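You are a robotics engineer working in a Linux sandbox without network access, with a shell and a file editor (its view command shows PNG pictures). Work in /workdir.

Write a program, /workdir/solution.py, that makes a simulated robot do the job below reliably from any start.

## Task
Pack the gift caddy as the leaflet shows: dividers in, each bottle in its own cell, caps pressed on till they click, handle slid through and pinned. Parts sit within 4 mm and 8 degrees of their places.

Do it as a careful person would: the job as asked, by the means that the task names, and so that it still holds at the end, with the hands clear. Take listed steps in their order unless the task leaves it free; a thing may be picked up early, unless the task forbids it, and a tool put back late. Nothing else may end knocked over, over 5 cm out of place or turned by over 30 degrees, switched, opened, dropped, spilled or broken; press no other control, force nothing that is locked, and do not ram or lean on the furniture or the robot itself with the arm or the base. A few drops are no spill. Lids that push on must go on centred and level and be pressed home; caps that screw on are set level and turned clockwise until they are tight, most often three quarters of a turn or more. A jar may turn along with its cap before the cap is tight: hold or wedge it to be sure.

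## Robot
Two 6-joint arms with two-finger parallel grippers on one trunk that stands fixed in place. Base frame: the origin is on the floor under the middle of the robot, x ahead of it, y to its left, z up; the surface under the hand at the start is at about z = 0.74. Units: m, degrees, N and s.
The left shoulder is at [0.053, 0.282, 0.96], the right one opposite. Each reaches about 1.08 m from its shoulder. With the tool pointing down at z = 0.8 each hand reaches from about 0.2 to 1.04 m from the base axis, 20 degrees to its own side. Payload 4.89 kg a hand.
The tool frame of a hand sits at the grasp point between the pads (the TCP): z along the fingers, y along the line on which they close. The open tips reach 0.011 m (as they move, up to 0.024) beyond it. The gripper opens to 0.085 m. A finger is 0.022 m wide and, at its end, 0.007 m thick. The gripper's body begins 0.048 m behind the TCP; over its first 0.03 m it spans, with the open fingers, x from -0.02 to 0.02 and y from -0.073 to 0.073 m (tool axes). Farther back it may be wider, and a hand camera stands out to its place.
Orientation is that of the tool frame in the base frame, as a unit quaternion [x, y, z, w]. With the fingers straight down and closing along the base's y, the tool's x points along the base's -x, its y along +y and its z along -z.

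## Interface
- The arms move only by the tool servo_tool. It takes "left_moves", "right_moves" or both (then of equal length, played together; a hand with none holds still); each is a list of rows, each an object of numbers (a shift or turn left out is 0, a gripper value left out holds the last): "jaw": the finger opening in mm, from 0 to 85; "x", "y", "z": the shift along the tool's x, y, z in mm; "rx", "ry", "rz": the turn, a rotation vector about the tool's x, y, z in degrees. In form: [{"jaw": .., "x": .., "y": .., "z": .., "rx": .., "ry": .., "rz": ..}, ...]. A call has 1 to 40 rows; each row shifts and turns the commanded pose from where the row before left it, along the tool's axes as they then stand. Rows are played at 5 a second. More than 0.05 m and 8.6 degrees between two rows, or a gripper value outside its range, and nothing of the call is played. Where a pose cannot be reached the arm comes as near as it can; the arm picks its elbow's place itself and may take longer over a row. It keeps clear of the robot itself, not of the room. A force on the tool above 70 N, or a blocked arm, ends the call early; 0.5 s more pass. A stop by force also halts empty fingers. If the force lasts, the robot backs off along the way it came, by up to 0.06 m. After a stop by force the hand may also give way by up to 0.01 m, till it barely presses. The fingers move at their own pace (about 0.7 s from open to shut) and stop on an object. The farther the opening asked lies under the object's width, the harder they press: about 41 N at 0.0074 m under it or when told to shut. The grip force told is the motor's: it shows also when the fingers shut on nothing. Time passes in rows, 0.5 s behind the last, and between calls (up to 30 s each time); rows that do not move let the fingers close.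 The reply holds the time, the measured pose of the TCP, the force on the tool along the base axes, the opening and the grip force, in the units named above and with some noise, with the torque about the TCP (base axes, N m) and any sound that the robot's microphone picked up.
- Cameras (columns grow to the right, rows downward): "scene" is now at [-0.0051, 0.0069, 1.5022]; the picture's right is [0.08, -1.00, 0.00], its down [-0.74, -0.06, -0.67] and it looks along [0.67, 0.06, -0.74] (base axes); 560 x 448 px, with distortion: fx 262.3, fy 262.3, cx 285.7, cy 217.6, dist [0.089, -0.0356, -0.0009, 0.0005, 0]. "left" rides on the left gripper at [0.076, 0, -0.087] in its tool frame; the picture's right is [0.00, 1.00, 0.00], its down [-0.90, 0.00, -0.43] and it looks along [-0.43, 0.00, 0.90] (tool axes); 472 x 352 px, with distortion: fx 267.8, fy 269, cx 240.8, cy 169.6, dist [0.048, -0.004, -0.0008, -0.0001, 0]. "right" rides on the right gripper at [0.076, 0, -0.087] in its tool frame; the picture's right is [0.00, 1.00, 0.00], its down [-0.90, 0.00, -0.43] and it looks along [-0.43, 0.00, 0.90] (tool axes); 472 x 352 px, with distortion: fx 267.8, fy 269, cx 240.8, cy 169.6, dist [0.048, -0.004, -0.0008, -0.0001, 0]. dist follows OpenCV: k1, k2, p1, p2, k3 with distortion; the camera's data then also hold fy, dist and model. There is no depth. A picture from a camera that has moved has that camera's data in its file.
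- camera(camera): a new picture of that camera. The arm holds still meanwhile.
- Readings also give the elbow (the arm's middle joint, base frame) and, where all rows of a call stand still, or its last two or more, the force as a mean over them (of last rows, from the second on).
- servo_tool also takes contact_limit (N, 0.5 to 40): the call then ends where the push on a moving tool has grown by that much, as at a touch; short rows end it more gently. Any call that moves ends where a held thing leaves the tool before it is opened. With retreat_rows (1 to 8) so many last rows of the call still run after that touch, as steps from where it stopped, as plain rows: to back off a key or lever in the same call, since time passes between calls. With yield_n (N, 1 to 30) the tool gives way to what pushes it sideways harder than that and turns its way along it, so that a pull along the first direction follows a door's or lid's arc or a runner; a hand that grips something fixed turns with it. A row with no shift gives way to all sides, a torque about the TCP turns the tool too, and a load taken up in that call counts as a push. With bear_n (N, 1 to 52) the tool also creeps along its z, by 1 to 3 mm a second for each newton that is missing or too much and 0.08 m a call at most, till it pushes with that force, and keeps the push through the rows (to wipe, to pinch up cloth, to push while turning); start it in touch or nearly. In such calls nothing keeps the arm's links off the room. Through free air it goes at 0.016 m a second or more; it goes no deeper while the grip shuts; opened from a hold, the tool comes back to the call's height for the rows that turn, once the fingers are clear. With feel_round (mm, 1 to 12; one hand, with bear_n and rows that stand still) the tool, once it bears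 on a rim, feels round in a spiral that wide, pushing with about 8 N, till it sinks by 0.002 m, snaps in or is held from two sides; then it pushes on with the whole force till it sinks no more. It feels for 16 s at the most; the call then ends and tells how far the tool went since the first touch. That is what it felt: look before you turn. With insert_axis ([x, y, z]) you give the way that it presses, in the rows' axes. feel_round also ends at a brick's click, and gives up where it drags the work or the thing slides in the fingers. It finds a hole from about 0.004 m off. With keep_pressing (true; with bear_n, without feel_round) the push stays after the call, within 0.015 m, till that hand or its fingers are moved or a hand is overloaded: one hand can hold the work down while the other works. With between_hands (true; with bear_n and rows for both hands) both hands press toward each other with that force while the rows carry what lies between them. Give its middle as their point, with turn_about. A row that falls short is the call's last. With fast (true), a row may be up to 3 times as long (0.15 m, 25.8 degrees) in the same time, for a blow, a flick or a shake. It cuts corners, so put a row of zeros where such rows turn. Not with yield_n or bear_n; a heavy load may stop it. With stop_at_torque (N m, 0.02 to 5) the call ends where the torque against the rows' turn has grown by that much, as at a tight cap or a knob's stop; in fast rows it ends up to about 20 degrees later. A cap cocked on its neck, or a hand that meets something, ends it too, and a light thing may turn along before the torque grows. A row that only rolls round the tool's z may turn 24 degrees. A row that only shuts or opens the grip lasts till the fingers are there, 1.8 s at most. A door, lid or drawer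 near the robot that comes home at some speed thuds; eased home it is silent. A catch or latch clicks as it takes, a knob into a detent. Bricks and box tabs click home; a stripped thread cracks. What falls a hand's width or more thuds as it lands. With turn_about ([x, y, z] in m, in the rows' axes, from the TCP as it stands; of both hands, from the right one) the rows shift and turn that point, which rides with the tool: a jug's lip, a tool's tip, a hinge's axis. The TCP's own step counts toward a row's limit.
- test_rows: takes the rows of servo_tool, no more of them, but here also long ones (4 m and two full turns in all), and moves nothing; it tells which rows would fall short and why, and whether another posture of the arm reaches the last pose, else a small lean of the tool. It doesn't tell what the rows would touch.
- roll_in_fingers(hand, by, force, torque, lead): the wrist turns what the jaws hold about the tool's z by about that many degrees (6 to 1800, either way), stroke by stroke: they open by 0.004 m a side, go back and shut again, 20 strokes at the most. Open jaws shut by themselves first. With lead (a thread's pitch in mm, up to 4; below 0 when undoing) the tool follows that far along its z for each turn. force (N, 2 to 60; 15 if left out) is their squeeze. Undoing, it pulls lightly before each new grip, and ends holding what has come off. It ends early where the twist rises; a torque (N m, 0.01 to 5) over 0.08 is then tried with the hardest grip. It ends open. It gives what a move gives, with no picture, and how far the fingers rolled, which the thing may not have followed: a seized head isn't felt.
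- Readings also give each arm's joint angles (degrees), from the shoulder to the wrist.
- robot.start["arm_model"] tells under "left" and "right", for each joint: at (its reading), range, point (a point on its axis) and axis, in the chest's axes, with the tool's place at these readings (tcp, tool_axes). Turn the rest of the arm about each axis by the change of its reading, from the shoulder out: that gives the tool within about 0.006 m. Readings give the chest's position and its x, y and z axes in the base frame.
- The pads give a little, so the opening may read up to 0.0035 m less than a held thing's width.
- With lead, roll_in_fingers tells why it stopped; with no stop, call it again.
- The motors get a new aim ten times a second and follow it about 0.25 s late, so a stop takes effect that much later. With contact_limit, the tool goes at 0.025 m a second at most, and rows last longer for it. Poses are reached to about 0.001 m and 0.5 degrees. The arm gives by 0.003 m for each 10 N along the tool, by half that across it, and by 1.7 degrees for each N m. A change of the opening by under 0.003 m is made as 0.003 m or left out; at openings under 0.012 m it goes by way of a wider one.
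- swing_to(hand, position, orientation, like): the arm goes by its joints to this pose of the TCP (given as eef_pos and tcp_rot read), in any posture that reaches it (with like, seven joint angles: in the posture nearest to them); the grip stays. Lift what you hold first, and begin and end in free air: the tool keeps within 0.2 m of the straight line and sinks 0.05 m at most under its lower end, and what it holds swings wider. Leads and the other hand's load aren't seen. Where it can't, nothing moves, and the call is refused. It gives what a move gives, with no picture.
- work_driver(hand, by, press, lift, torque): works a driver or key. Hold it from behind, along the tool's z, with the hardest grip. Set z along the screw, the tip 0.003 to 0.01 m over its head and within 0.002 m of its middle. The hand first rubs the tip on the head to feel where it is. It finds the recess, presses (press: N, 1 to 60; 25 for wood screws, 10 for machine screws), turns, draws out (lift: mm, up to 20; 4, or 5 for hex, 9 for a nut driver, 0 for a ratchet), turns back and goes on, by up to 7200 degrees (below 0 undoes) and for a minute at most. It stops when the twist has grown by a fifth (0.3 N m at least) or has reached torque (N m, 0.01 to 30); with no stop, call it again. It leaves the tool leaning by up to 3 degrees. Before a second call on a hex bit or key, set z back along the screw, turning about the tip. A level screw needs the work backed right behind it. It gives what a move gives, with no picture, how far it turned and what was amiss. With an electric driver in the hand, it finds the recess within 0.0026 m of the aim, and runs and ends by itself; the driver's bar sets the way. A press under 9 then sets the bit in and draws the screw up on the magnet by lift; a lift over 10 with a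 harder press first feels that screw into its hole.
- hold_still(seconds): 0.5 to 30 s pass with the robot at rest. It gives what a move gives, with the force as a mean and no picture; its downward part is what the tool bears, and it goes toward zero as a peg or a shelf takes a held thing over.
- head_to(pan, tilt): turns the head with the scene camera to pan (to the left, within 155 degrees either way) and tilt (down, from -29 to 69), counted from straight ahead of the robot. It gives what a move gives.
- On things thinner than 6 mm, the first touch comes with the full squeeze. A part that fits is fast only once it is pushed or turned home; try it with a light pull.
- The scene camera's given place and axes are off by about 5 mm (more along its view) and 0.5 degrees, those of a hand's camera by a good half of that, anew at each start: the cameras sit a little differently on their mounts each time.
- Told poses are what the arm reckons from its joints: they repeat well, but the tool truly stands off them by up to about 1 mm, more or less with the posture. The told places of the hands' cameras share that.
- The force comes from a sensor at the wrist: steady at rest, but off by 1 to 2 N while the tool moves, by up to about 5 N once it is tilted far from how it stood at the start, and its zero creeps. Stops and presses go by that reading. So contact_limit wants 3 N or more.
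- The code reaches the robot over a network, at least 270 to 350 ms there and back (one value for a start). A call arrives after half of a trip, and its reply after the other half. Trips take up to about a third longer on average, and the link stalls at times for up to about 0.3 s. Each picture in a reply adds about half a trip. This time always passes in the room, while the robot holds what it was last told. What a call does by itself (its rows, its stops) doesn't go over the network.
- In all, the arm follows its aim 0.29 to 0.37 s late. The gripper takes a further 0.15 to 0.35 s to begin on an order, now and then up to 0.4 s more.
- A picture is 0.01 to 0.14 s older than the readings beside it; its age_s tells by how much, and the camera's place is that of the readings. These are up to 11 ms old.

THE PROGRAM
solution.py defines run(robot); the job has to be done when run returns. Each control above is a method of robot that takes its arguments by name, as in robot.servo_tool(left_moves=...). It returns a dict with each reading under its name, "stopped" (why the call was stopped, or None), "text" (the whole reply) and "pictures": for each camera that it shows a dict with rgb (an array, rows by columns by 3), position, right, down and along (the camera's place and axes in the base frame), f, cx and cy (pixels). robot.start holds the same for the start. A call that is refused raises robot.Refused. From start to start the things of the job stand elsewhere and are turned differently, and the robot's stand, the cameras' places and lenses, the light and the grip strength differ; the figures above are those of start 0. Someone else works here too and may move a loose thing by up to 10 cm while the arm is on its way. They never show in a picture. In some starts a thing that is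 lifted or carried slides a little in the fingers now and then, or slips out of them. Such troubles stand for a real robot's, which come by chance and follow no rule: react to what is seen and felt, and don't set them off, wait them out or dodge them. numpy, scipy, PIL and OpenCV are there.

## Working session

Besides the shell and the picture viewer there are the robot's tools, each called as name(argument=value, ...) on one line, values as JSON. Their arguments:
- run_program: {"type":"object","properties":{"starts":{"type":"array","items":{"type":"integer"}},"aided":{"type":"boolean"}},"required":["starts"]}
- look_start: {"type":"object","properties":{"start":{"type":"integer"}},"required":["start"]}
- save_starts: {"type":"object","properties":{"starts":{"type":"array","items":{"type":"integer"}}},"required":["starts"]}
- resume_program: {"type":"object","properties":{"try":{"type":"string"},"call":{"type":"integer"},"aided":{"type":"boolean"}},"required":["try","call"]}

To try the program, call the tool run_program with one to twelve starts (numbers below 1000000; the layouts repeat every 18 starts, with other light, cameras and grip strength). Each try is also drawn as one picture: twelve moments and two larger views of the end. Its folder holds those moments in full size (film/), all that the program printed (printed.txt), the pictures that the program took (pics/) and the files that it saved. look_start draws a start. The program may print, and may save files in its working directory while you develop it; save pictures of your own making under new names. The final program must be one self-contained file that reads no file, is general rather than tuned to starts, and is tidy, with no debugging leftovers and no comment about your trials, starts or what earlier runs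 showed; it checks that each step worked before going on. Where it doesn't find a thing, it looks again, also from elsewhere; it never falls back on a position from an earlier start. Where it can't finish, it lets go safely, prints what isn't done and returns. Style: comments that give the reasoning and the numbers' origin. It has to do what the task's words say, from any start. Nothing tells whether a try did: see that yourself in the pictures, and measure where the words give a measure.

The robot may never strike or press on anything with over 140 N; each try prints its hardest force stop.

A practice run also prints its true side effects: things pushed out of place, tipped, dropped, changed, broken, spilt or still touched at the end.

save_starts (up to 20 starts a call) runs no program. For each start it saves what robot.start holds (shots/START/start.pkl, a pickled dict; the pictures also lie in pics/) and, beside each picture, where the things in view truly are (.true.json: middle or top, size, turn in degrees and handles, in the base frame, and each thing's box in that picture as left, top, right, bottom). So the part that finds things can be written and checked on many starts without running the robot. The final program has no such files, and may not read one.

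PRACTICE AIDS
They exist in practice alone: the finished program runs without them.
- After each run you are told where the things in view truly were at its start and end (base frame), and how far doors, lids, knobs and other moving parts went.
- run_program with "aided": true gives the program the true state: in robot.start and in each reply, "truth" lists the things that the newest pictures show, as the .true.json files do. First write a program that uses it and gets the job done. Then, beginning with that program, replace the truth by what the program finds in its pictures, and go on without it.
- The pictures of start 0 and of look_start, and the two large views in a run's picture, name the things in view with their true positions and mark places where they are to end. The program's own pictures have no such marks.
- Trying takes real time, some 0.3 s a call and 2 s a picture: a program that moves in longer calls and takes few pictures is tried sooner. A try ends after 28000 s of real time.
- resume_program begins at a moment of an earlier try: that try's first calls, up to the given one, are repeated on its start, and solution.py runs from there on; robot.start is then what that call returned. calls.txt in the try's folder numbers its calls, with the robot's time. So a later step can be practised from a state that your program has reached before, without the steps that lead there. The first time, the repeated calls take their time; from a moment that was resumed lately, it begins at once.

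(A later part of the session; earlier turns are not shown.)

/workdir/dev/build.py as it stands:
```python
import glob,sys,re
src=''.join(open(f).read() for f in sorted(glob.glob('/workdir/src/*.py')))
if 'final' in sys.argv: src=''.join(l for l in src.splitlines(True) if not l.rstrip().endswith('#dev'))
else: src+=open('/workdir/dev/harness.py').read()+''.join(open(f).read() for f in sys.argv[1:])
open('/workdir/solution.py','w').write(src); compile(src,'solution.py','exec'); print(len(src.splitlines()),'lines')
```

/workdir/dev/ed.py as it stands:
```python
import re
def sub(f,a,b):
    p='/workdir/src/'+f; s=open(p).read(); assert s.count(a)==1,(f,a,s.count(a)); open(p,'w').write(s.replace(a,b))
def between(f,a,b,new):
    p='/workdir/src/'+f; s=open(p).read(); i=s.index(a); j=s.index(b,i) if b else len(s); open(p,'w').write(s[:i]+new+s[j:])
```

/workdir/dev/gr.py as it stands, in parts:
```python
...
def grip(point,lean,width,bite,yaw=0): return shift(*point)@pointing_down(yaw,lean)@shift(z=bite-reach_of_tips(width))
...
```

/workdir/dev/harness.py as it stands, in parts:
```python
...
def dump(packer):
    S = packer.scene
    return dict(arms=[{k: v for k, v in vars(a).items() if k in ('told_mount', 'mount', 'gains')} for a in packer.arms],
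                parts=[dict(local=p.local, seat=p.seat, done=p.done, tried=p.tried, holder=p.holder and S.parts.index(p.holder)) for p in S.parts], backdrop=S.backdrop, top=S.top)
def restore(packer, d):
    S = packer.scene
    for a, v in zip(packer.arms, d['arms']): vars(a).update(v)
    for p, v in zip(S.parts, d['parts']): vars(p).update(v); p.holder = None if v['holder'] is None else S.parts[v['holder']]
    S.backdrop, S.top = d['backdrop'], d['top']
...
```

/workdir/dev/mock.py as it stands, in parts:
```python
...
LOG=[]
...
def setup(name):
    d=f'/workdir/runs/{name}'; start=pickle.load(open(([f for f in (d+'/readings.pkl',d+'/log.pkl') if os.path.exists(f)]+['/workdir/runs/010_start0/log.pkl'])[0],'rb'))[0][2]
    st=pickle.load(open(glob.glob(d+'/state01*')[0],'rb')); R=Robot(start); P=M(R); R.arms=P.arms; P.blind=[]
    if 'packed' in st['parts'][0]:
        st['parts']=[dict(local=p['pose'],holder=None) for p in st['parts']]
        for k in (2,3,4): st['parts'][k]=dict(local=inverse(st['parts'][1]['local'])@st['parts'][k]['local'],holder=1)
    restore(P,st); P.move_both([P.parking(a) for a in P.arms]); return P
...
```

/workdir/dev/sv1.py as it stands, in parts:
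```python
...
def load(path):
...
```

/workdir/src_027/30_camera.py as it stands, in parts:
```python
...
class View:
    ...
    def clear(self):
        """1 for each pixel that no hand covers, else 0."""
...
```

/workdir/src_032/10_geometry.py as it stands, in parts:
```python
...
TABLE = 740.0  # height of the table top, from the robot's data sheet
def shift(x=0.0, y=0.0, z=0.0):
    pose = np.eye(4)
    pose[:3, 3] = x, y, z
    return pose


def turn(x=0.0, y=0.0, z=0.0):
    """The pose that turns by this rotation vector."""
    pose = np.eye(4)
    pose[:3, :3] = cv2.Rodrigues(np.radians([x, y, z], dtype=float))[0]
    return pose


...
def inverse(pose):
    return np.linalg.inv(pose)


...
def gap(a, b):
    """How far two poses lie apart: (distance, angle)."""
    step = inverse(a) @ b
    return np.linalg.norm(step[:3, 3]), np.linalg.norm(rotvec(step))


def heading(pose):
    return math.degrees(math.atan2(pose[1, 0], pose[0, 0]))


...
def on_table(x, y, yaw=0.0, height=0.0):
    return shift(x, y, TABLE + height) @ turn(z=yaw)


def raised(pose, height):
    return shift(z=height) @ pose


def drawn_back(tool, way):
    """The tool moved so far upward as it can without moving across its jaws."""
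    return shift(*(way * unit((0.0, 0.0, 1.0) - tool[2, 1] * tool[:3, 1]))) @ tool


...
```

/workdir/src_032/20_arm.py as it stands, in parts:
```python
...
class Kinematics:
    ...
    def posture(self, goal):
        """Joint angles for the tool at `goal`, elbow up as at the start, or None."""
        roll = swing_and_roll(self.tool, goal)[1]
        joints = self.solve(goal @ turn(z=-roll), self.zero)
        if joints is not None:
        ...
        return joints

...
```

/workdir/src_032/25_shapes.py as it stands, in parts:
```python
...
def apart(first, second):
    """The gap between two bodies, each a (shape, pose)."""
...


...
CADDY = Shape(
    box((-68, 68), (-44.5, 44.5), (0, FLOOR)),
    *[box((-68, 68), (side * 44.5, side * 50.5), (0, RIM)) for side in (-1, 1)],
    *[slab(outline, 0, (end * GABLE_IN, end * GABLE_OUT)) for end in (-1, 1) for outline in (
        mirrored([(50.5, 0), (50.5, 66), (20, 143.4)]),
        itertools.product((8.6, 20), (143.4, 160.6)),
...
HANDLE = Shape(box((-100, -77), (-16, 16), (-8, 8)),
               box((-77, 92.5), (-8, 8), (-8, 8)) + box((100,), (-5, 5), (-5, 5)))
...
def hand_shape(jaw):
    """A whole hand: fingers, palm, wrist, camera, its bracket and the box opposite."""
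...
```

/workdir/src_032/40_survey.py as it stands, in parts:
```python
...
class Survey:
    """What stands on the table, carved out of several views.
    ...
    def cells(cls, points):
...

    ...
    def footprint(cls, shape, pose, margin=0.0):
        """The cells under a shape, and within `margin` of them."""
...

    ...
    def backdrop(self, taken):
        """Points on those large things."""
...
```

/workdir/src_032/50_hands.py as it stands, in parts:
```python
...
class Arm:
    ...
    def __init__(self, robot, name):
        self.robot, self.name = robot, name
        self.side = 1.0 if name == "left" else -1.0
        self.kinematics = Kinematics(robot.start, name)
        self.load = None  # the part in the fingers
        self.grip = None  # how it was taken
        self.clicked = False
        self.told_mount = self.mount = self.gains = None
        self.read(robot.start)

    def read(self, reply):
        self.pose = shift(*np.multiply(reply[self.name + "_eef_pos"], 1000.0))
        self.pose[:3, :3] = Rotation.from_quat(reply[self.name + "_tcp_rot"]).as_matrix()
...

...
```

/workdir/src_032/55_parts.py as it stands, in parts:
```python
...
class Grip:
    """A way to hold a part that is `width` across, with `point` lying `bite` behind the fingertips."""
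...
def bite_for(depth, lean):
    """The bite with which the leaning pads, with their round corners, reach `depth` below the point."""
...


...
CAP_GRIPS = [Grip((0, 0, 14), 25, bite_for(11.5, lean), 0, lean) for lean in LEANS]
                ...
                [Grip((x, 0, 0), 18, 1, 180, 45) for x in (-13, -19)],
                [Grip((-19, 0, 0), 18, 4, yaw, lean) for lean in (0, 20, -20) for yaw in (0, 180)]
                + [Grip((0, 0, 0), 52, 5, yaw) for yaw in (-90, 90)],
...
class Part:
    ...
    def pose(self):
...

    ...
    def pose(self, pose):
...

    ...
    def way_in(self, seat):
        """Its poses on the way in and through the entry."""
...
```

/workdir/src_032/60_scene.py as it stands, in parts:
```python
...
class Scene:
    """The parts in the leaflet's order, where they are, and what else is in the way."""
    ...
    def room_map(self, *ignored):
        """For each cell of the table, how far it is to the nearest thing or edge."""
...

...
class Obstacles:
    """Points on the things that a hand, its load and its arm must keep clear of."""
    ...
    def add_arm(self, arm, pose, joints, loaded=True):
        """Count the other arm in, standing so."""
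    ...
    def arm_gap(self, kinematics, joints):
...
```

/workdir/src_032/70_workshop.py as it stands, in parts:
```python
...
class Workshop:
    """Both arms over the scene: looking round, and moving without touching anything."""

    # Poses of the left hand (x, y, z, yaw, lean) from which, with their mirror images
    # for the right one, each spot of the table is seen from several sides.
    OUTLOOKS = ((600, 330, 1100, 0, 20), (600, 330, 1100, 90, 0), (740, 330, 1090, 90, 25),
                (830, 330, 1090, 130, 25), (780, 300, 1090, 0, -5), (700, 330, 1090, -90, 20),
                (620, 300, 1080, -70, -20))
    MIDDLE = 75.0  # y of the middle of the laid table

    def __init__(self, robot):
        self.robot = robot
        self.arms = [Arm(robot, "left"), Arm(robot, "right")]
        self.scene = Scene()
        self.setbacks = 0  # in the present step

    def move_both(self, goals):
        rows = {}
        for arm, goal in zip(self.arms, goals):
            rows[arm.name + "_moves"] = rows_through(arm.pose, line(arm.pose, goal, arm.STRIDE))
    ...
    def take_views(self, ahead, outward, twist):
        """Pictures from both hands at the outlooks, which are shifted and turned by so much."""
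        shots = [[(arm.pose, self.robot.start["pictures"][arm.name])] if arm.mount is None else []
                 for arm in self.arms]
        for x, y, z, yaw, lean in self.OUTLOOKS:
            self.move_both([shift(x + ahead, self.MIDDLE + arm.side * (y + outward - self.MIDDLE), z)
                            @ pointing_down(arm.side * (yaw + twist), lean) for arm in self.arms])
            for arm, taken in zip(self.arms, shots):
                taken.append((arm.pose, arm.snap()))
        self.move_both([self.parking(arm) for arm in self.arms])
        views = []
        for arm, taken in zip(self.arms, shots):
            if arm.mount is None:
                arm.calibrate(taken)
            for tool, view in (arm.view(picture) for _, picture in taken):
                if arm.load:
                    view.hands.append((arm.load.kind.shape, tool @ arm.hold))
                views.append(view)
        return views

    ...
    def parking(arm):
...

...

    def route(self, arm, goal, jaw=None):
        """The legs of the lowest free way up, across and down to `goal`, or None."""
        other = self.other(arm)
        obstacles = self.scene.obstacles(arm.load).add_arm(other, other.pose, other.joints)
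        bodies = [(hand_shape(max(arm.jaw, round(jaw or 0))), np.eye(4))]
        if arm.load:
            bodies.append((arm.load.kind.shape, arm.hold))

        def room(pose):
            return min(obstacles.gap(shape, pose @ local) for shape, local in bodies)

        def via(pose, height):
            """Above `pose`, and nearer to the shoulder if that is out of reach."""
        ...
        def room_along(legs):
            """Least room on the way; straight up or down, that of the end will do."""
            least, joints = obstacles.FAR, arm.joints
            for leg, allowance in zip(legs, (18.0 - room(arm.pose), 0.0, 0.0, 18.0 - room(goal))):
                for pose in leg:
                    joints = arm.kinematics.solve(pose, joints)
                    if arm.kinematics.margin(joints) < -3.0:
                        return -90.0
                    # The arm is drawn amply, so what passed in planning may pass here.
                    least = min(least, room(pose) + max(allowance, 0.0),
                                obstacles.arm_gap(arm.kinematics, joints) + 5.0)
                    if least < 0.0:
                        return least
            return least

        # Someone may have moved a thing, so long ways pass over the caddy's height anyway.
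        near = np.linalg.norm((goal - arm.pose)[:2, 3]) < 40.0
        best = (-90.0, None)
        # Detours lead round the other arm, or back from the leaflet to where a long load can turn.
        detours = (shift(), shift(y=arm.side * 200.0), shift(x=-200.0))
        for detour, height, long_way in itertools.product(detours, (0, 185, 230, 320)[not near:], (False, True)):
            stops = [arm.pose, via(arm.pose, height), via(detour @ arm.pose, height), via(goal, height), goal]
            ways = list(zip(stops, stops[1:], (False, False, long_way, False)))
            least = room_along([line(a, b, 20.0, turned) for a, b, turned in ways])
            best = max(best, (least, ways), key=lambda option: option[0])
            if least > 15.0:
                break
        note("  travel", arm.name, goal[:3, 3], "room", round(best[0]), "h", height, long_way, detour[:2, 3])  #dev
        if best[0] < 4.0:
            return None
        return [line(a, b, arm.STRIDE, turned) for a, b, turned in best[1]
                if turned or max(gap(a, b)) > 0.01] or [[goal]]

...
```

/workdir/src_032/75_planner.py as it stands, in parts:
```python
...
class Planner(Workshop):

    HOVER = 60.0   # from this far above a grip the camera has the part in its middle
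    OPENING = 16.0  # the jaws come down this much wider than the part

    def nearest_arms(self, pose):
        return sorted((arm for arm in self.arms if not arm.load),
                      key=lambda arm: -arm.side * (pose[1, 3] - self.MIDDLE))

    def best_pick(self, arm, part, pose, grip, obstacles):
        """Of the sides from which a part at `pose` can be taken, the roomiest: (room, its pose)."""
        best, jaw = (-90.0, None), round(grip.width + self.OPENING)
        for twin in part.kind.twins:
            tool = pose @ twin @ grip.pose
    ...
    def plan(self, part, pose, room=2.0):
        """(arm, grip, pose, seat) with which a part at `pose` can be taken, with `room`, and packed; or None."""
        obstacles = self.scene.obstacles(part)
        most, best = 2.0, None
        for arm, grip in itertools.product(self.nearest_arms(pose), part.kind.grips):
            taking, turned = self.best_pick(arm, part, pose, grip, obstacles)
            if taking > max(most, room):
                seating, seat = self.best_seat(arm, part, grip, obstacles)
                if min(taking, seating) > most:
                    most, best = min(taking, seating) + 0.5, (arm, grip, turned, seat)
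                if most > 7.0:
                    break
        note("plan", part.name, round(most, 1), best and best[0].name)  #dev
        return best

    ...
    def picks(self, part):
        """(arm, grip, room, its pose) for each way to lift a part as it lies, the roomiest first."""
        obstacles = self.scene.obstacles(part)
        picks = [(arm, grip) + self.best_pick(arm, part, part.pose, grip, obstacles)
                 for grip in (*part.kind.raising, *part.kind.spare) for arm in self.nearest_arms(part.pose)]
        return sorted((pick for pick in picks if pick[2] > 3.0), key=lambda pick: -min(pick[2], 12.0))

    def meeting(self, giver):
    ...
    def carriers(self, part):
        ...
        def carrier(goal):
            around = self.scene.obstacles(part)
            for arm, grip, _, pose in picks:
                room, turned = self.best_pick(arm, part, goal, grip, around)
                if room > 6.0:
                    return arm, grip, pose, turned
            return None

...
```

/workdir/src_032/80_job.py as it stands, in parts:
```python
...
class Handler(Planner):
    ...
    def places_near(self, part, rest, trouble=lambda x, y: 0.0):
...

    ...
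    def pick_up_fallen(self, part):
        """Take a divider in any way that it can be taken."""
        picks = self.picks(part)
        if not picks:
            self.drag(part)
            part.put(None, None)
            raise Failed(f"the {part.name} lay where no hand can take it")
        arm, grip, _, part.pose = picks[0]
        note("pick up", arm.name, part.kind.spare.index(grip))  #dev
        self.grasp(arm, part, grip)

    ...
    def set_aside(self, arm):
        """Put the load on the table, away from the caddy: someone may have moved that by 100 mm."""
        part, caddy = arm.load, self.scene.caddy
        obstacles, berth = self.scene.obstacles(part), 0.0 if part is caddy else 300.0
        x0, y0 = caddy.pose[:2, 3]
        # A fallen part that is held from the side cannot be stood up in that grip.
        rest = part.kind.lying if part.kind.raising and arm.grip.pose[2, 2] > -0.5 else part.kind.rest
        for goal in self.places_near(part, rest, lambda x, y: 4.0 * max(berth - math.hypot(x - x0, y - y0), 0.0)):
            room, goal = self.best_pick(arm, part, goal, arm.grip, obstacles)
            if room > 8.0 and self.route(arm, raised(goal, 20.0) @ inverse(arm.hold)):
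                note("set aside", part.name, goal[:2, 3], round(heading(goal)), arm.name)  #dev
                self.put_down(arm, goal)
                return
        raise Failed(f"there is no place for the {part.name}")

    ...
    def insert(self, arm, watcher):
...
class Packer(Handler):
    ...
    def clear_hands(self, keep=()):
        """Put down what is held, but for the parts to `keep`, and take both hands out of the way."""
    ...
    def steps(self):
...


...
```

```bash
cd /workdir/dev && ls; head -30 m4.py m1.py 2>/dev/null; cat > h18.py <<'E'
from mock import *
seen={}
for d in sorted(glob.glob('/workdir/runs/0[23][27]_start*')):
    n=int(d.split('start')[1])
    if n%18 in seen or n in (69,91): continue
    seen[n%18]=d; S=Scene(); st=pickle.load(open(glob.glob(d+'/state01*')[0],'rb'))
    for p,v in zip(S.parts,st['parts']): p.local=v['local']; p.holder=None if v['holder'] is None else S.parts[v['holder']]
    T=[p for p in S.parts if p.holder is None]
    g=sorted((round(min(apart(a.body,b.body),apart(b.body,a.body))),a.name[:3],b.name[:3]) for a,b in itertools.combinations(T,2))[:3]
    top=st['top']; xs=[Survey.CORNER[0]+3*np.argmax(top[:,j]) for j in (100,330)]
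    xy=np.array([p.pose[:2,3] for p in T])
    print(d[-11:],g,'front',xs,'x',xy[:,0].min().round(),xy[:,0].max().round(),'y',xy[:,1].min().round(),xy[:,1].max().round(),'backdrop x',st['backdrop'][:,0].min(initial=9999))
E
python3 h18.py
```

```text
_all.py
_inj.py
_resume.py
b1.py
b2.py
base.py
bot.py
bot2.py
build.py
c1.py
c2.py
c3.py
cal.pkl
cal005.pkl
cal006.pkl
cal1.py
cal2.py
calls.py
capture.py
cases.py
col1.py
col2.py
col3.py
collect.py
d1.py
d2.py
dims.py
ed.py
empty.py
ex1.py
ex2.py
exp_lie.py
exp_slide.py
exp_t.py
fits.py
gr.py
gr2.py
gr3.py
h1.py
h10.py
h11.py
h12.py
h13.py
h14.py
h15.py
h16.py
h17.py
h2.py
h3.py
h4.py
h5.py
h7.py
h8.py
h9.py
harness.py
holds.sh
idt.py
ins.py
k1.py
k2.py
k3.py
k4.py
k5.py
k6.py
k7.py
k8.py
k9.py
lg.sh
lib.py
m1.py
m2.py
m3.py
m4.py
m5.py
m6.py
mock.py
mont.py
pad1.py
pad2.py
pad3.py
pg.py
pp.py
probe.py
rect.py
rep.py
resume.py
rk.py
rl.py
s12.py
seats.py
sv1.py
sv2.py
t1.py
t2.py
t3.py
t4.py
t5.py
t51.py
tm.py
x_drop.py
x_stop.py
x_upside.py
==> m4.py <==
from mock import *
for d in sorted(glob.glob('/workdir/runs/02[27]_start*')):
    name=d.split('/')[-1]; fs=glob.glob(d+'/state02*')
    if not fs: continue
    P=setup(name); restore(P,pickle.load(open(fs[0],'rb'))); S=P.scene
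    print(name,S.caddy.pose[:2,3].round(),round(heading(S.caddy.pose)),[[round(P.best_seat(a,p,p.kind.grips[0],S.obstacles(p))[0],1) for p in S.dividers] for a in P.arms])

==> m1.py <==
from rect import *
log=pickle.load(open('runs/005_start2/log.pkl','rb')); cal=pickle.load(open('dev/cal005.pkl','rb'))
def cam(i): t,h,r=log[i]; return fix(Cam(r['pictures'][h]),cal[h])
if __name__=='__main__':
    ims=[]
    for i in (29,30,31):
        p=V(*log[i][2]['left_eef_pos']); print(p,log[i][2]['left_grip_width'])
        ims.append(rect(cam(i),p,(1,0,0),(0,0,1),(-100,70) if i==29 else (-80,80),(-30,160),3.6,gamma=0.6))
    row(ims,'pics/a.png')
022_start68 [(26, 'blu', 'cap'), (30, 'pur', 'cap'), (33, 'cad', 'cap')] front [np.float64(462.0), np.float64(453.0)] x 528.0 893.0 y -333.0 488.0 backdrop x 939.0
022_start70 [(32, 'rac', 'pin'), (35, 'red', 'cap'), (38, 'whi', 'pur')] front [np.float64(555.0), np.float64(561.0)] x 620.0 988.0 y -350.0 460.0 backdrop x 753.0
022_start71 [(11, 'rac', 'pin'), (23, 'cap', 'cap'), (24, 'pur', 'cap')] front [np.float64(510.0), np.float64(510.0)] x 564.0 918.0 y -306.0 460.0 backdrop x 753.0
022_start72 [(20, 'rac', 'han'), (23, 'cad', 'yel'), (30, 'cap', 'cap')] front [np.float64(465.0), np.float64(465.0)] x 542.0 822.0 y -237.0 488.0 backdrop x 753.0
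022_start73 [(25, 'rac', 'pin'), (43, 'whi', 'pur'), (64, 'blu', 'cap')] front [np.float64(513.0), np.float64(513.0)] x 549.0 1033.0 y -293.0 562.0 backdrop x 753.0
022_start74 [(32, 'cad', 'pin'), (37, 'cad', 'whi'), (38, 'red', 'cap')] front [np.float64(411.0), np.float64(414.0)] x 486.0 807.0 y -344.0 306.0 backdrop x 753.0
022_start75 [(26, 'cap', 'cap'), (29, 'cap', 'cap'), (37, 'rac', 'han')] front [np.float64(513.0), np.float64(507.0)] x 542.0 952.0 y -241.0 515.0 backdrop x 753.0
022_start76 [(28, 'whi', 'cap'), (40, 'rac', 'pin'), (46, 'gre', 'cap')] front [np.float64(417.0), np.float64(414.0)] x 487.0 816.0 y -337.0 435.0 backdrop x 834.0
022_start77 [(27, 'rac', 'pin'), (37, 'gre', 'cap'), (37, 'rac', 'han')] front [np.float64(414.0), np.float64(414.0)] x 447.0 816.0 y -289.0 497.0 backdrop x 753.0
022_start78 [(25, 'han', 'pin'), (26, 'gre', 'cap'), (27, 'cad', 'yel')] front [np.float64(414.0), np.float64(411.0)] x 452.0 823.0 y -265.0 327.0 backdrop x 879.0
022_start79 [(25, 'cap', 'cap'), (38, 'cad', 'whi'), (40, 'cad', 'gre')] front [np.float64(513.0), np.float64(513.0)] x 555.0 902.0 y -329.0 453.0 backdrop x 753.0
027_start80 [(24, 'cad', 'rac'), (32, 'blu', 'cap'), (33, 'red', 'cap')] front [np.float64(351.0), np.float64(414.0)] x 461.0 803.0 y -280.0 465.0 backdrop x 753.0
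027_start81 [(23, 'pur', 'han'), (32, 'cap', 'cap'), (43, 'rac', 'pin')] front [np.float64(465.0), np.float64(462.0)] x 539.0 949.0 y -205.0 464.0 backdrop x 753.0
027_start82 [(30, 'rac', 'pin'), (30, 'yel', 'cap'), (43, 'cad', 'red')] front [np.float64(513.0), np.float64(513.0)] x 555.0 956.0 y -344.0 365.0 backdrop x 753.0
027_start83 [(23, 'whi', 'cap'), (38, 'whi', 'red'), (41, 'pur', 'pin')] front [np.float64(462.0), np.float64(465.0)] x 505.0 912.0 y -219.0 472.0 backdrop x 753.0
027_start84 [(20, 'whi', 'cap'), (36, 'cad', 'rac'), (36, 'cad', 'red')] front [np.float64(414.0), np.float64(414.0)] x 444.0 840.0 y -340.0 482.0 backdrop x 753.0
027_start85 [(23, 'rac', 'han'), (33, 'cap', 'cap'), (34, 'cap', 'cap')] front [np.float64(510.0), np.float64(513.0)] x 583.0 893.0 y -237.0 468.0 backdrop x 753.0
027_start87 [(24, 'cad', 'cap'), (34, 'blu', 'cap'), (34, 'cad', 'pur')] front [np.float64(414.0), np.float64(414.0)] x 467.0 845.0 y -322.0 335.0 backdrop x 861.0
```

```bash
cd /workdir && python3 - <<'E'
import sys; sys.path.insert(0,'dev')
from ed import *
sub('70_workshop.py','''    def route(self, arm, goal, jaw=None):
        """The legs of the lowest free way up, across and down to `goal`, or None."""
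        other = self.other(arm)
        obstacles = self.scene.obstacles(arm.load).add_arm(other, other.pose, other.joints)
''','''    def reaches(self, arm, pose, grip):
        """Whether, with the other arm parked, there is a free way to a part at this pose."""
        hover = drawn_back(pose @ grip.pose, self.HOVER)
        return bool(self.route(arm, hover, grip.width + self.OPENING, self.parking(self.other(arm))))

    def route(self, arm, goal, jaw=None, other_at=None):
        """The legs of the lowest free way up, across and down to `goal`, or None."""
        other = self.other(arm)
        stance = (other.pose, other.joints) if other_at is None else (other_at, other.kinematics.posture(other_at))
        obstacles = self.scene.obstacles(arm.load).add_arm(other, *stance)
''')
sub('75_planner.py','''    HOVER = 60.0   # from this far above a grip the camera has the part in its middle
    OPENING = 16.0  # the jaws come down this much wider than the part

''','')
sub('70_workshop.py','''    MIDDLE = 75.0  # y of the middle of the laid table
''','''    MIDDLE = 75.0   # y of the middle of the laid table
    HOVER = 60.0    # from this far above a grip the camera has the part in its middle
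    OPENING = 16.0  # the jaws come down this much wider than the part
''')
sub('75_planner.py','''                if min(taking, seating) > most:
''','''                if min(taking, seating) > most and self.reaches(arm, turned, grip):
''')
sub('75_planner.py','''        return sorted((pick for pick in picks if pick[2] > 3.0), key=lambda pick: -min(pick[2], 12.0))
''','''        return [(arm, grip, pose) for arm, grip, room, pose in sorted(picks, key=lambda pick: -min(pick[2], 12.0))
                if room > 3.0 and self.reaches(arm, pose, grip)]
''')
sub('75_planner.py','''"""(arm, grip, room, its pose) for each way''','''"""(arm, grip, its pose) for each way''')
sub('75_planner.py','''for arm, grip, _, pose in picks:''','''for arm, grip, pose in picks:''')
sub('75_planner.py','''                if room > 6.0:
''','''                if room > 6.0 and self.reaches(arm, turned, grip):
''')
sub('80_job.py','''arm, grip, _, part.pose = picks[0]''','''arm, grip, part.pose = picks[0]''')
E
cat > dev/m7.py <<'E'
"""m7.py FIRST COUNT [-v] : planning mock on random layouts, with a caddy that someone moves"""
from mock import *
BASES=['022_start%d'%n for n in (68,70,71,72,73,74,75,76,77,78,79)]+['027_start%d'%n for n in (81,82,83,84,85,87)]
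def layout(seed):
    rng=np.random.default_rng(seed); P=setup(BASES[rng.integers(len(BASES))]); S=P.scene
    front=Survey.CORNER[0]+3*np.argmax(S.top[:,330])
    for p in [S.caddy,S.handle,S.pin]+S.bottles+S.caps: p.local=None
    for p,xs,ys in [(S.caddy,(120,390),(-170,240)),(S.handle,(260,420),(230,560)),(S.pin,(30,400),(0,500))]+[(b,(40,480),(-350,250)) for b in S.bottles]+[(c,(35,440),(-330,300)) for c in S.caps]:
        room=S.room_map()
        while True:
            pose=on_table(front+rng.uniform(*xs),rng.uniform(*ys),rng.uniform(-180,180))@p.kind.rest
            if room[Survey.footprint(p.kind.shape,pose)].min()>20 and Obstacles(S.backdrop).gap(p.kind.shape,pose)>30: break
        p.local=pose
    return P,rng
def move(P,rng):
    S=P.scene; c=S.caddy; room=S.room_map(c)
    for _ in range(100):
        a=rng.uniform(0,6.3); d=rng.uniform(40,100); pose=shift(d*np.cos(a),d*np.sin(a))@c.pose@turn(z=rng.uniform(-25,25))
        if room[Survey.footprint(CADDY,pose)].min()>10 and Obstacles(S.backdrop).gap(CADDY,pose)>10: c.pose=pose; return
if __name__=='__main__':
  for seed in range(int(sys.argv[1]),int(sys.argv[1])+int(sys.argv[2])):
    P,rng=layout(seed); when=rng.integers(2,20) if rng.random()<0.4 else -1
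    t=time.time(); LOG.clear(); res='ok'; c0=P.scene.caddy.pose; ts=[]
    try:
        for n,step in list(enumerate(P.steps()))[1:]:
            t1=time.time()
            if V: print('== step',n)
            if n==when: P.clear_hands(); move(P,rng)
            step(); ts.append(time.time()-t1)
    except (Failed,AssertionError) as e: res=f'FAIL step {n}: {e!r}'[:120]+' | '+(LOG or [''])[-1]
    c=P.scene.caddy.pose
    print(seed,res,'| moved at',when,'caddy',c0[:2,3].round(),round(heading(c0)),'->',c[:2,3].round(),round(heading(c)),[l.split()[1] for l in LOG if l.startswith('reloc')],'blind',P.blind,f'cpu {time.time()-t:.0f} ({max(ts or [0]):.0f})',flush=True)
E
cd dev; export OMP_NUM_THREADS=1 OPENBLAS_NUM_THREADS=1; python3 mock.py 032_start98; (nohup python3 m7.py 0 30 > /tmp/m7a.txt 2>&1 &) ; sleep 3; (nohup python3 m7.py 30 30 > /tmp/m7b.txt 2>&1 &); sleep 420; cat /tmp/m7a.txt /tmp/m7b.txt
```

```text
032_start98 ok | caddy [605. 237.] -99 -> [625. 150.] -30 moved ['caddy', 'pin'] blind ['pin'] cpu 64 (13) sim 675
0 ok | moved at 13 caddy [ 607. -153.] -174 -> [701.  36.] -105 ['caddy', 'pin'] blind [] cpu 52 (8)
1 ok | moved at -1 caddy [ 791. -111.] 162 -> [730.  15.] -60 ['caddy'] blind [] cpu 48 (14)
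2 ok | moved at -1 caddy [615. 164.] -147 -> [655.  75.] -90 ['caddy'] blind [] cpu 55 (15)
3 FAIL step 18: Failed('the left arm has no free way') |   travel left [877.8 252.8 947.9] room -1 h 320 True [-200.    0.] | moved at -1 caddy [610.   8.] -8 -> [670.  45.] -135 ['caddy'] blind [] cpu 51 (14)
4 ok | moved at -1 caddy [797. -16.] 109 -> [625.  30.] -135 ['red', 'caddy'] blind [] cpu 48 (12)
5 ok | moved at 16 caddy [800.  41.] -77 -> [701.  11.] -5 ['caddy', 'pin'] blind [] cpu 62 (14)
6 ok | moved at -1 caddy [627. -19.] -45 -> [627. -19.] -45 ['pin'] blind [] cpu 46 (9)
7 ok | moved at -1 caddy [616. -56.] -88 -> [616. -56.] -88 ['pin'] blind [] cpu 58 (13)
30 ok | moved at -1 caddy [ 797. -132.] 33 -> [640.  75.] -105 ['blue', 'pin', 'caddy', 'pin'] blind [] cpu 50 (10)
31 ok | moved at -1 caddy [549. 106.] -10 -> [610.  75.] -90 ['caddy'] blind [] cpu 52 (14)
32 ok | moved at 4 caddy [689. -15.] -64 -> [664.  53.] -30 ['caddy'] blind [] cpu 60 (14)
33 ok | moved at -1 caddy [687. 202.] -88 -> [ 655. -105.] -30 ['caddy', 'pin'] blind [] cpu 60 (12)
34 ok | moved at -1 caddy [916. -70.] 54 -> [ 625. -135.] -90 ['caddy', 'handle', 'pin'] blind [] cpu 59 (14)
35 ok | moved at 8 caddy [ 707. -170.] -17 -> [ 675. -159.] -80 ['cap', 'caddy', 'handle', 'pin'] blind [] cpu 53 (13)
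36 ok | moved at 5 caddy [735. 196.] -35 -> [720.  98.] -71 ['caddy'] blind [] cpu 45 (15)
```

```bash
cd /workdir; sleep 575
```

```text
(no output)
```

```bash
sleep 570; cat /tmp/m7a.txt /tmp/m7b.txt | grep -c " ok "; grep -hE "FAIL|Error|blind \['" /tmp/m7a.txt /tmp/m7b.txt
```

```text
58
3 FAIL step 18: Failed('the left arm has no free way') |   travel left [877.8 252.8 947.9] room -1 h 320 True [-200.    0.] | moved at -1 caddy [610.   8.] -8 -> [670.  45.] -135 ['caddy'] blind [] cpu 51 (14)
11 FAIL step 19: Failed('no hand can take the pin where it is') | plan pin 2.0 None | moved at 4 caddy [765.  77.] -170 -> [689. -53.] -73 ['caddy'] blind [] cpu 48 (13)
29 ok | moved at 2 caddy [770.  43.] -85 -> [595. 180.] -90 ['caddy', 'caddy', 'pin'] blind ['pin'] cpu 52 (12)
```

```bash
cd /workdir/dev; export OMP_NUM_THREADS=1 OPENBLAS_NUM_THREADS=1; python3 - <<'E'
import re
s=open('m7.py').read()
s=s.replace("            step(); ts.append","            P.last=(dump(P),[(a.pose,a.joints,a.width) for a in P.arms],n); step(); ts.append")
s=s.replace("    c=P.scene.caddy.pose\n","    c=P.scene.caddy.pose\n    if res!='ok': pickle.dump(P.last,open(f'/tmp/fail{seed}.pkl','wb'))\n")
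s=s.replace("if __name__","""def again(seed):
    P,_=layout(seed); d,arms,n=pickle.load(open(f'/tmp/fail{seed}.pkl','rb')); restore(P,d)
    for a,v in zip(P.arms,arms): a.pose,a.joints,a.width=v
    return P,P.steps()[n]
def plot(P,name='a'):
    S=P.scene; im=np.zeros(Survey.SIZE+(3,),np.uint8); im[S.top]=(120,142,160)
    c=np.clip(Survey.cells(S.backdrop),0,np.array(Survey.SIZE)-1)
    for (i,j),z in zip(c,S.backdrop[:,2]): im[i,j]=(255,max(0,255-int(z-TABLE)),0)
    for p in S.parts:
        if p.pose is not None: im[Survey.footprint(*p.body)]=dict(caddy=(200,160,90),rack=(220,190,140),pin=(255,255,0),handle=(90,50,30),cap=(255,200,0)).get(p.name,(0,120,0) if 'bottle' in p.name else (60,30,20))
    Image.fromarray(im[::-1,::-1]).save(f'/workdir/pics/{name}.png')
if __name__""")
open('m7.py','w').write(s)
E
python3 m7.py 3 1 -v > /tmp/v3.txt & sleep 2; python3 m7.py 11 1 -v > /tmp/v11.txt; wait; grep -A20 "== step 18" /tmp/v3.txt | cut -c1-140;  grep -A20 "== step 19" /tmp/v11.txt | cut -c1-140; python3 - <<'E'
from m7 import *
for s,n in((3,'a'),(11,'b')): P,_=again(s); plot(P,n)
a=Image.open('../pics/a.png');b=Image.open('../pics/b.png');W=Image.new('RGB',(a.width*2+10,a.height));W.paste(a,(0,0));W.paste(b,(a.width+10,0));W.save('../pics/a.png')
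E
```

```text
== step 18
  travel left [908.2 448.3 828.9] room 40 h 185 False [0. 0.]
plan handle 3.8 left
  travel right [ 450. -490. 1080.] room 19 h 185 False [0. 0.]
  travel left [908.2 448.3 828.9] room 40 h 185 False [0. 0.]
  grasp [-0.  0. -0. -0. -0. -0.] w 32.0 [0 0 0]
  travel left [877.8 252.8 947.9] room -1 h 320 True [-200.    0.]
3 FAIL step 18: Failed('the left arm has no free way') |  | moved at -1 caddy [610.   8.] -8 -> [670.  45.] -135 [] blind [] cpu 49 (13)
== step 19
plan pin 2.0 None
plan pin 2.0 None
11 FAIL step 19: Failed('no hand can take the pin where it is') |  | moved at 4 caddy [765.  77.] -170 -> [689. -53.] -73 [] blind [] cpu 49
```

View /workdir/pics/a.png

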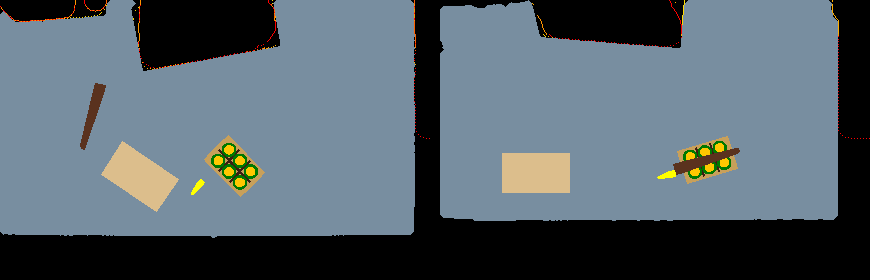

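```bash
cd /workdir && python3 - <<'E'
import sys; sys.path.insert(0,'dev')
from ed import *
sub('55_parts.py','''[Grip((-19, 0, 0), 18, 4, yaw, lean) for lean in (0, 20, -20) for yaw in (0, 180)]''','''[Grip((-19, 0, 0), 18, bite_for(6.0, lean), yaw, lean)
                 for lean in (0, 20, -20, 45, -45) for yaw in (0, 180)]''')
E
cd dev; python3 - <<'E'
from m7 import *
P,step=again(11); step(); print([l for l in LOG if 'travel' not in l][:4])
P,step=again(3)
try: step()
except Failed as e: print(e)
arm=P.arms[0]; part=arm.load; goal=part.way_in(part.seat)[0]@inverse(arm.hold); ob=P.scene.obstacles(part); bd=Obstacles(P.scene.backdrop)
print(P.scene.backdrop[:,2].max(), part.kind.grips.index(arm.grip))
for base in (arm.pose,goal):
  for h in (0,20,50,100,150):
    g=raised(base,h); j=arm.kinematics.posture(g)
    print(h,j,'hand',round(ob.gap(hand_shape(32),g)),round(bd.gap(hand_shape(32),g)),'load',round(ob.gap(HANDLE,g@arm.hold)),'arm',None if j is None else (round(ob.arm_gap(arm.kinematics,j)),round(bd.arm_gap(arm.kinematics,j))))
E
```

```text
['plan pin 2.0 None', 'plan pin 2.0 None', 'plan pin 7.0 left', 'plan pin 7.0 left']
the left arm has no free way
1044.0 2
0 [-10.4  63.7  42.  101.1  92.2 154. ] hand 40 40 load 40 arm (40, 40)
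20 [-10.4  62.6  41.   99.1  92.2 154. ] hand 40 40 load 40 arm (40, 40)
50 [-10.4  61.3  39.1  95.9  92.2 154. ] hand 40 40 load 40 arm (40, 40)
100 [-10.4  59.9  34.6  89.9  92.2 154. ] hand 40 40 load 40 arm (40, 40)
150 [-10.4  59.6  27.7  82.9  92.2 154. ] hand 40 40 load 40 arm (40, 40)
0 [   1.3   54.1   38.    88.6   86.4 -133.8] hand 11 11 load 23 arm (40, 40)
20 [   1.3   54.    35.2   85.7   86.4 -133.8] hand 13 13 load 38 arm (40, 40)
50 [   1.3   54.4   30.    81.    86.4 -133.8] hand 26 26 load 40 arm (40, 40)
100 [   1.3   57.6   16.5   70.6   86.4 -133.8] hand 40 40 load 40 arm (40, 40)
150 None hand 40 40 load 40 arm None
```

```bash
cd /workdir && python3 - <<'E'
import sys; sys.path.insert(0,'dev')
from ed import *
sub('70_workshop.py','''(18.0 - room(arm.pose), 0.0, 0.0, 18.0 - room(goal))''','''(18.0 - room(arm.pose), 0.0, 0.0, 0.0, 18.0 - room(goal))''')
sub('70_workshop.py','''        detours = (shift(), shift(y=arm.side * 200.0), shift(x=-200.0))
        for detour, height, long_way in itertools.product(detours, (0, 185, 230, 320)[not near:], (False, True)):
            stops = [arm.pose, via(arm.pose, height), via(detour @ arm.pose, height), via(goal, height), goal]
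            ways = list(zip(stops, stops[1:], (False, False, long_way, False)))
''','''        none, aside, back = shift(), shift(y=arm.side * 200.0), shift(x=-200.0)
        detours = ((none, none), (aside, none), (back, none), (back, back), (aside, aside))
        for detour, height, long_way in itertools.product(detours, (0, 185, 230, 320)[not near:], (False, True)):
            above = [via(pose, height) for pose in (arm.pose, detour[0] @ arm.pose, detour[1] @ goal, goal)]
            ways = list(zip([arm.pose] + above, above + [goal], (False, False, long_way, False, False)))
''')
sub('70_workshop.py','''long_way, detour[:2, 3])  #dev''','''long_way, detour[0][:2, 3], detour[1][:2, 3])  #dev''')
E
cd dev; export OMP_NUM_THREADS=1 OPENBLAS_NUM_THREADS=1; python3 - <<'E'
from m7 import *
P,step=again(3); print(P.arms[0].kinematics.low,P.arms[0].kinematics.high); step(); print(LOG[5])
E
(nohup python3 m7.py 60 40 > /tmp/m7a.txt 2>&1 &) ; sleep 3; (nohup python3 m7.py 100 40 > /tmp/m7b.txt 2>&1 &); sleep 500
```

```text
[-170.  -95.    8.  -66.   15. -175.] [170. 112. 164. 273. 165. 175.]
  travel left [877.8 252.8 947.9] room 18 h 230 True [-200.    0.] [-200.    0.]
```

```bash
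sleep 575
```

```text
(no output)
```

```bash
sleep 575
```

```text
(no output)
```

```bash
sleep 570; cat /tmp/m7a.txt /tmp/m7b.txt | grep -c " ok "; grep -hE "FAIL|Error|blind \['" /tmp/m7a.txt /tmp/m7b.txt
```

```text
76
61 ok | moved at -1 caddy [711. -72.] -13 -> [715.  30.] 0 ['caddy'] blind ['short divider'] cpu 57 (14)
69 ok | moved at -1 caddy [715. 185.] 85 -> [580. 165.] -150 ['caddy'] blind ['short divider'] cpu 49 (14)
99 FAIL step 17: Failed('no hand can take the cap where it is') | plan cap 2.0 None | moved at 11 caddy [687.  40.] 170 -> [742.  60.] -50 ['caddy'] blind [] cpu 76 (17)
115 ok | moved at 14 caddy [796.  53.] 116 -> [782. -10.] 18 ['caddy'] blind ['short divider'] cpu 49 (8)
```

```bash
cd /workdir/dev; sleep 100; cat /tmp/m7a.txt /tmp/m7b.txt | grep -c " ok "; grep -hE "FAIL|Error" /tmp/m7a.txt /tmp/m7b.txt | cut -c1-100; python3 - <<'E'
from m7 import *
P,step=again(99); S=P.scene; cap=S.caps[5]; print((inverse(S.caddy.pose)@cap.pose)[:3,3], cap.pose[:2,3],sorted((round(apart(cap.body,p.body)),p.name) for p in S.parts if p is not cap)[:4], (inverse(S.caddy.pose)@S.pin.pose)[:3,3])
ob=S.obstacles(cap)
print([[round(P.best_pick(a,cap,cap.pose,g,ob)[0],1) for g in CAP_GRIPS] for a in P.arms])
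E
```

```text
78
99 FAIL step 17: Failed('no hand can take the cap where it is') | plan cap 2.0 None | moved at 11 ca
[-16.   82.5   0. ] [794.8 125.2] [(19, 'caddy'), (26, 'short divider'), (29, 'green bottle'), (34, 'blue bottle')] [-192.8   40.6    9. ]
[[np.float64(-2.8), np.float64(-4.5), np.float64(1.6), np.float64(-2.5), np.float64(-1.9), np.float64(-6.8), np.float64(-6.7), np.float64(-3.4), np.float64(-3.3)], [np.float64(-2.8), np.float64(-4.5), np.float64(-5.7), np.float64(-2.5), np.float64(-1.9), np.float64(-6.8), np.float64(-6.7), np.float64(-3.4), np.float64(-3.3)]]
```

```bash
cd /workdir && pkill -f m7.py; python3 - <<'E'
import sys; sys.path.insert(0,'dev')
from ed import *
sub('50_hands.py','''        self.read(robot.start)

''','''        self.read(robot.start)
        self.start_pose = self.pose

''')
sub('70_workshop.py','''[(arm.pose, self.robot.start["pictures"][arm.name])]''','''[(arm.start_pose, self.robot.start["pictures"][arm.name])]''')
sub('80_job.py','''        part, caddy = arm.load, self.scene.caddy
        obstacles, berth = self.scene.obstacles(part), 0.0 if part is caddy else 300.0
        x0, y0 = caddy.pose[:2, 3]
''','''        part, caddy = arm.load, self.scene.caddy
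        obstacles = self.scene.obstacles(part)

        def nearness(x, y):
            if part is caddy or caddy.pose is None:
                return 0.0
            return 4.0 * max(300.0 - math.dist((x, y), caddy.pose[:2, 3]), 0.0)

''')
sub('80_job.py','''self.places_near(part, rest, lambda x, y: 4.0 * max(berth - math.hypot(x - x0, y - y0), 0.0)):''','''self.places_near(part, rest, nearness):''')
E
python3 dev/build.py final; awk 'length>120{print FILENAME": "FNR}' solution.py; python3 -m pyflakes solution.py 2>&1 | head; grep -n "note(\|show(\|dev_\|checkpoint" solution.py | head; rm -rf src_033; cp -r src src_033; python3 dev/build.py
```

```text
2265 lines
python3.13: No module named pyflakes
2359 lines
```

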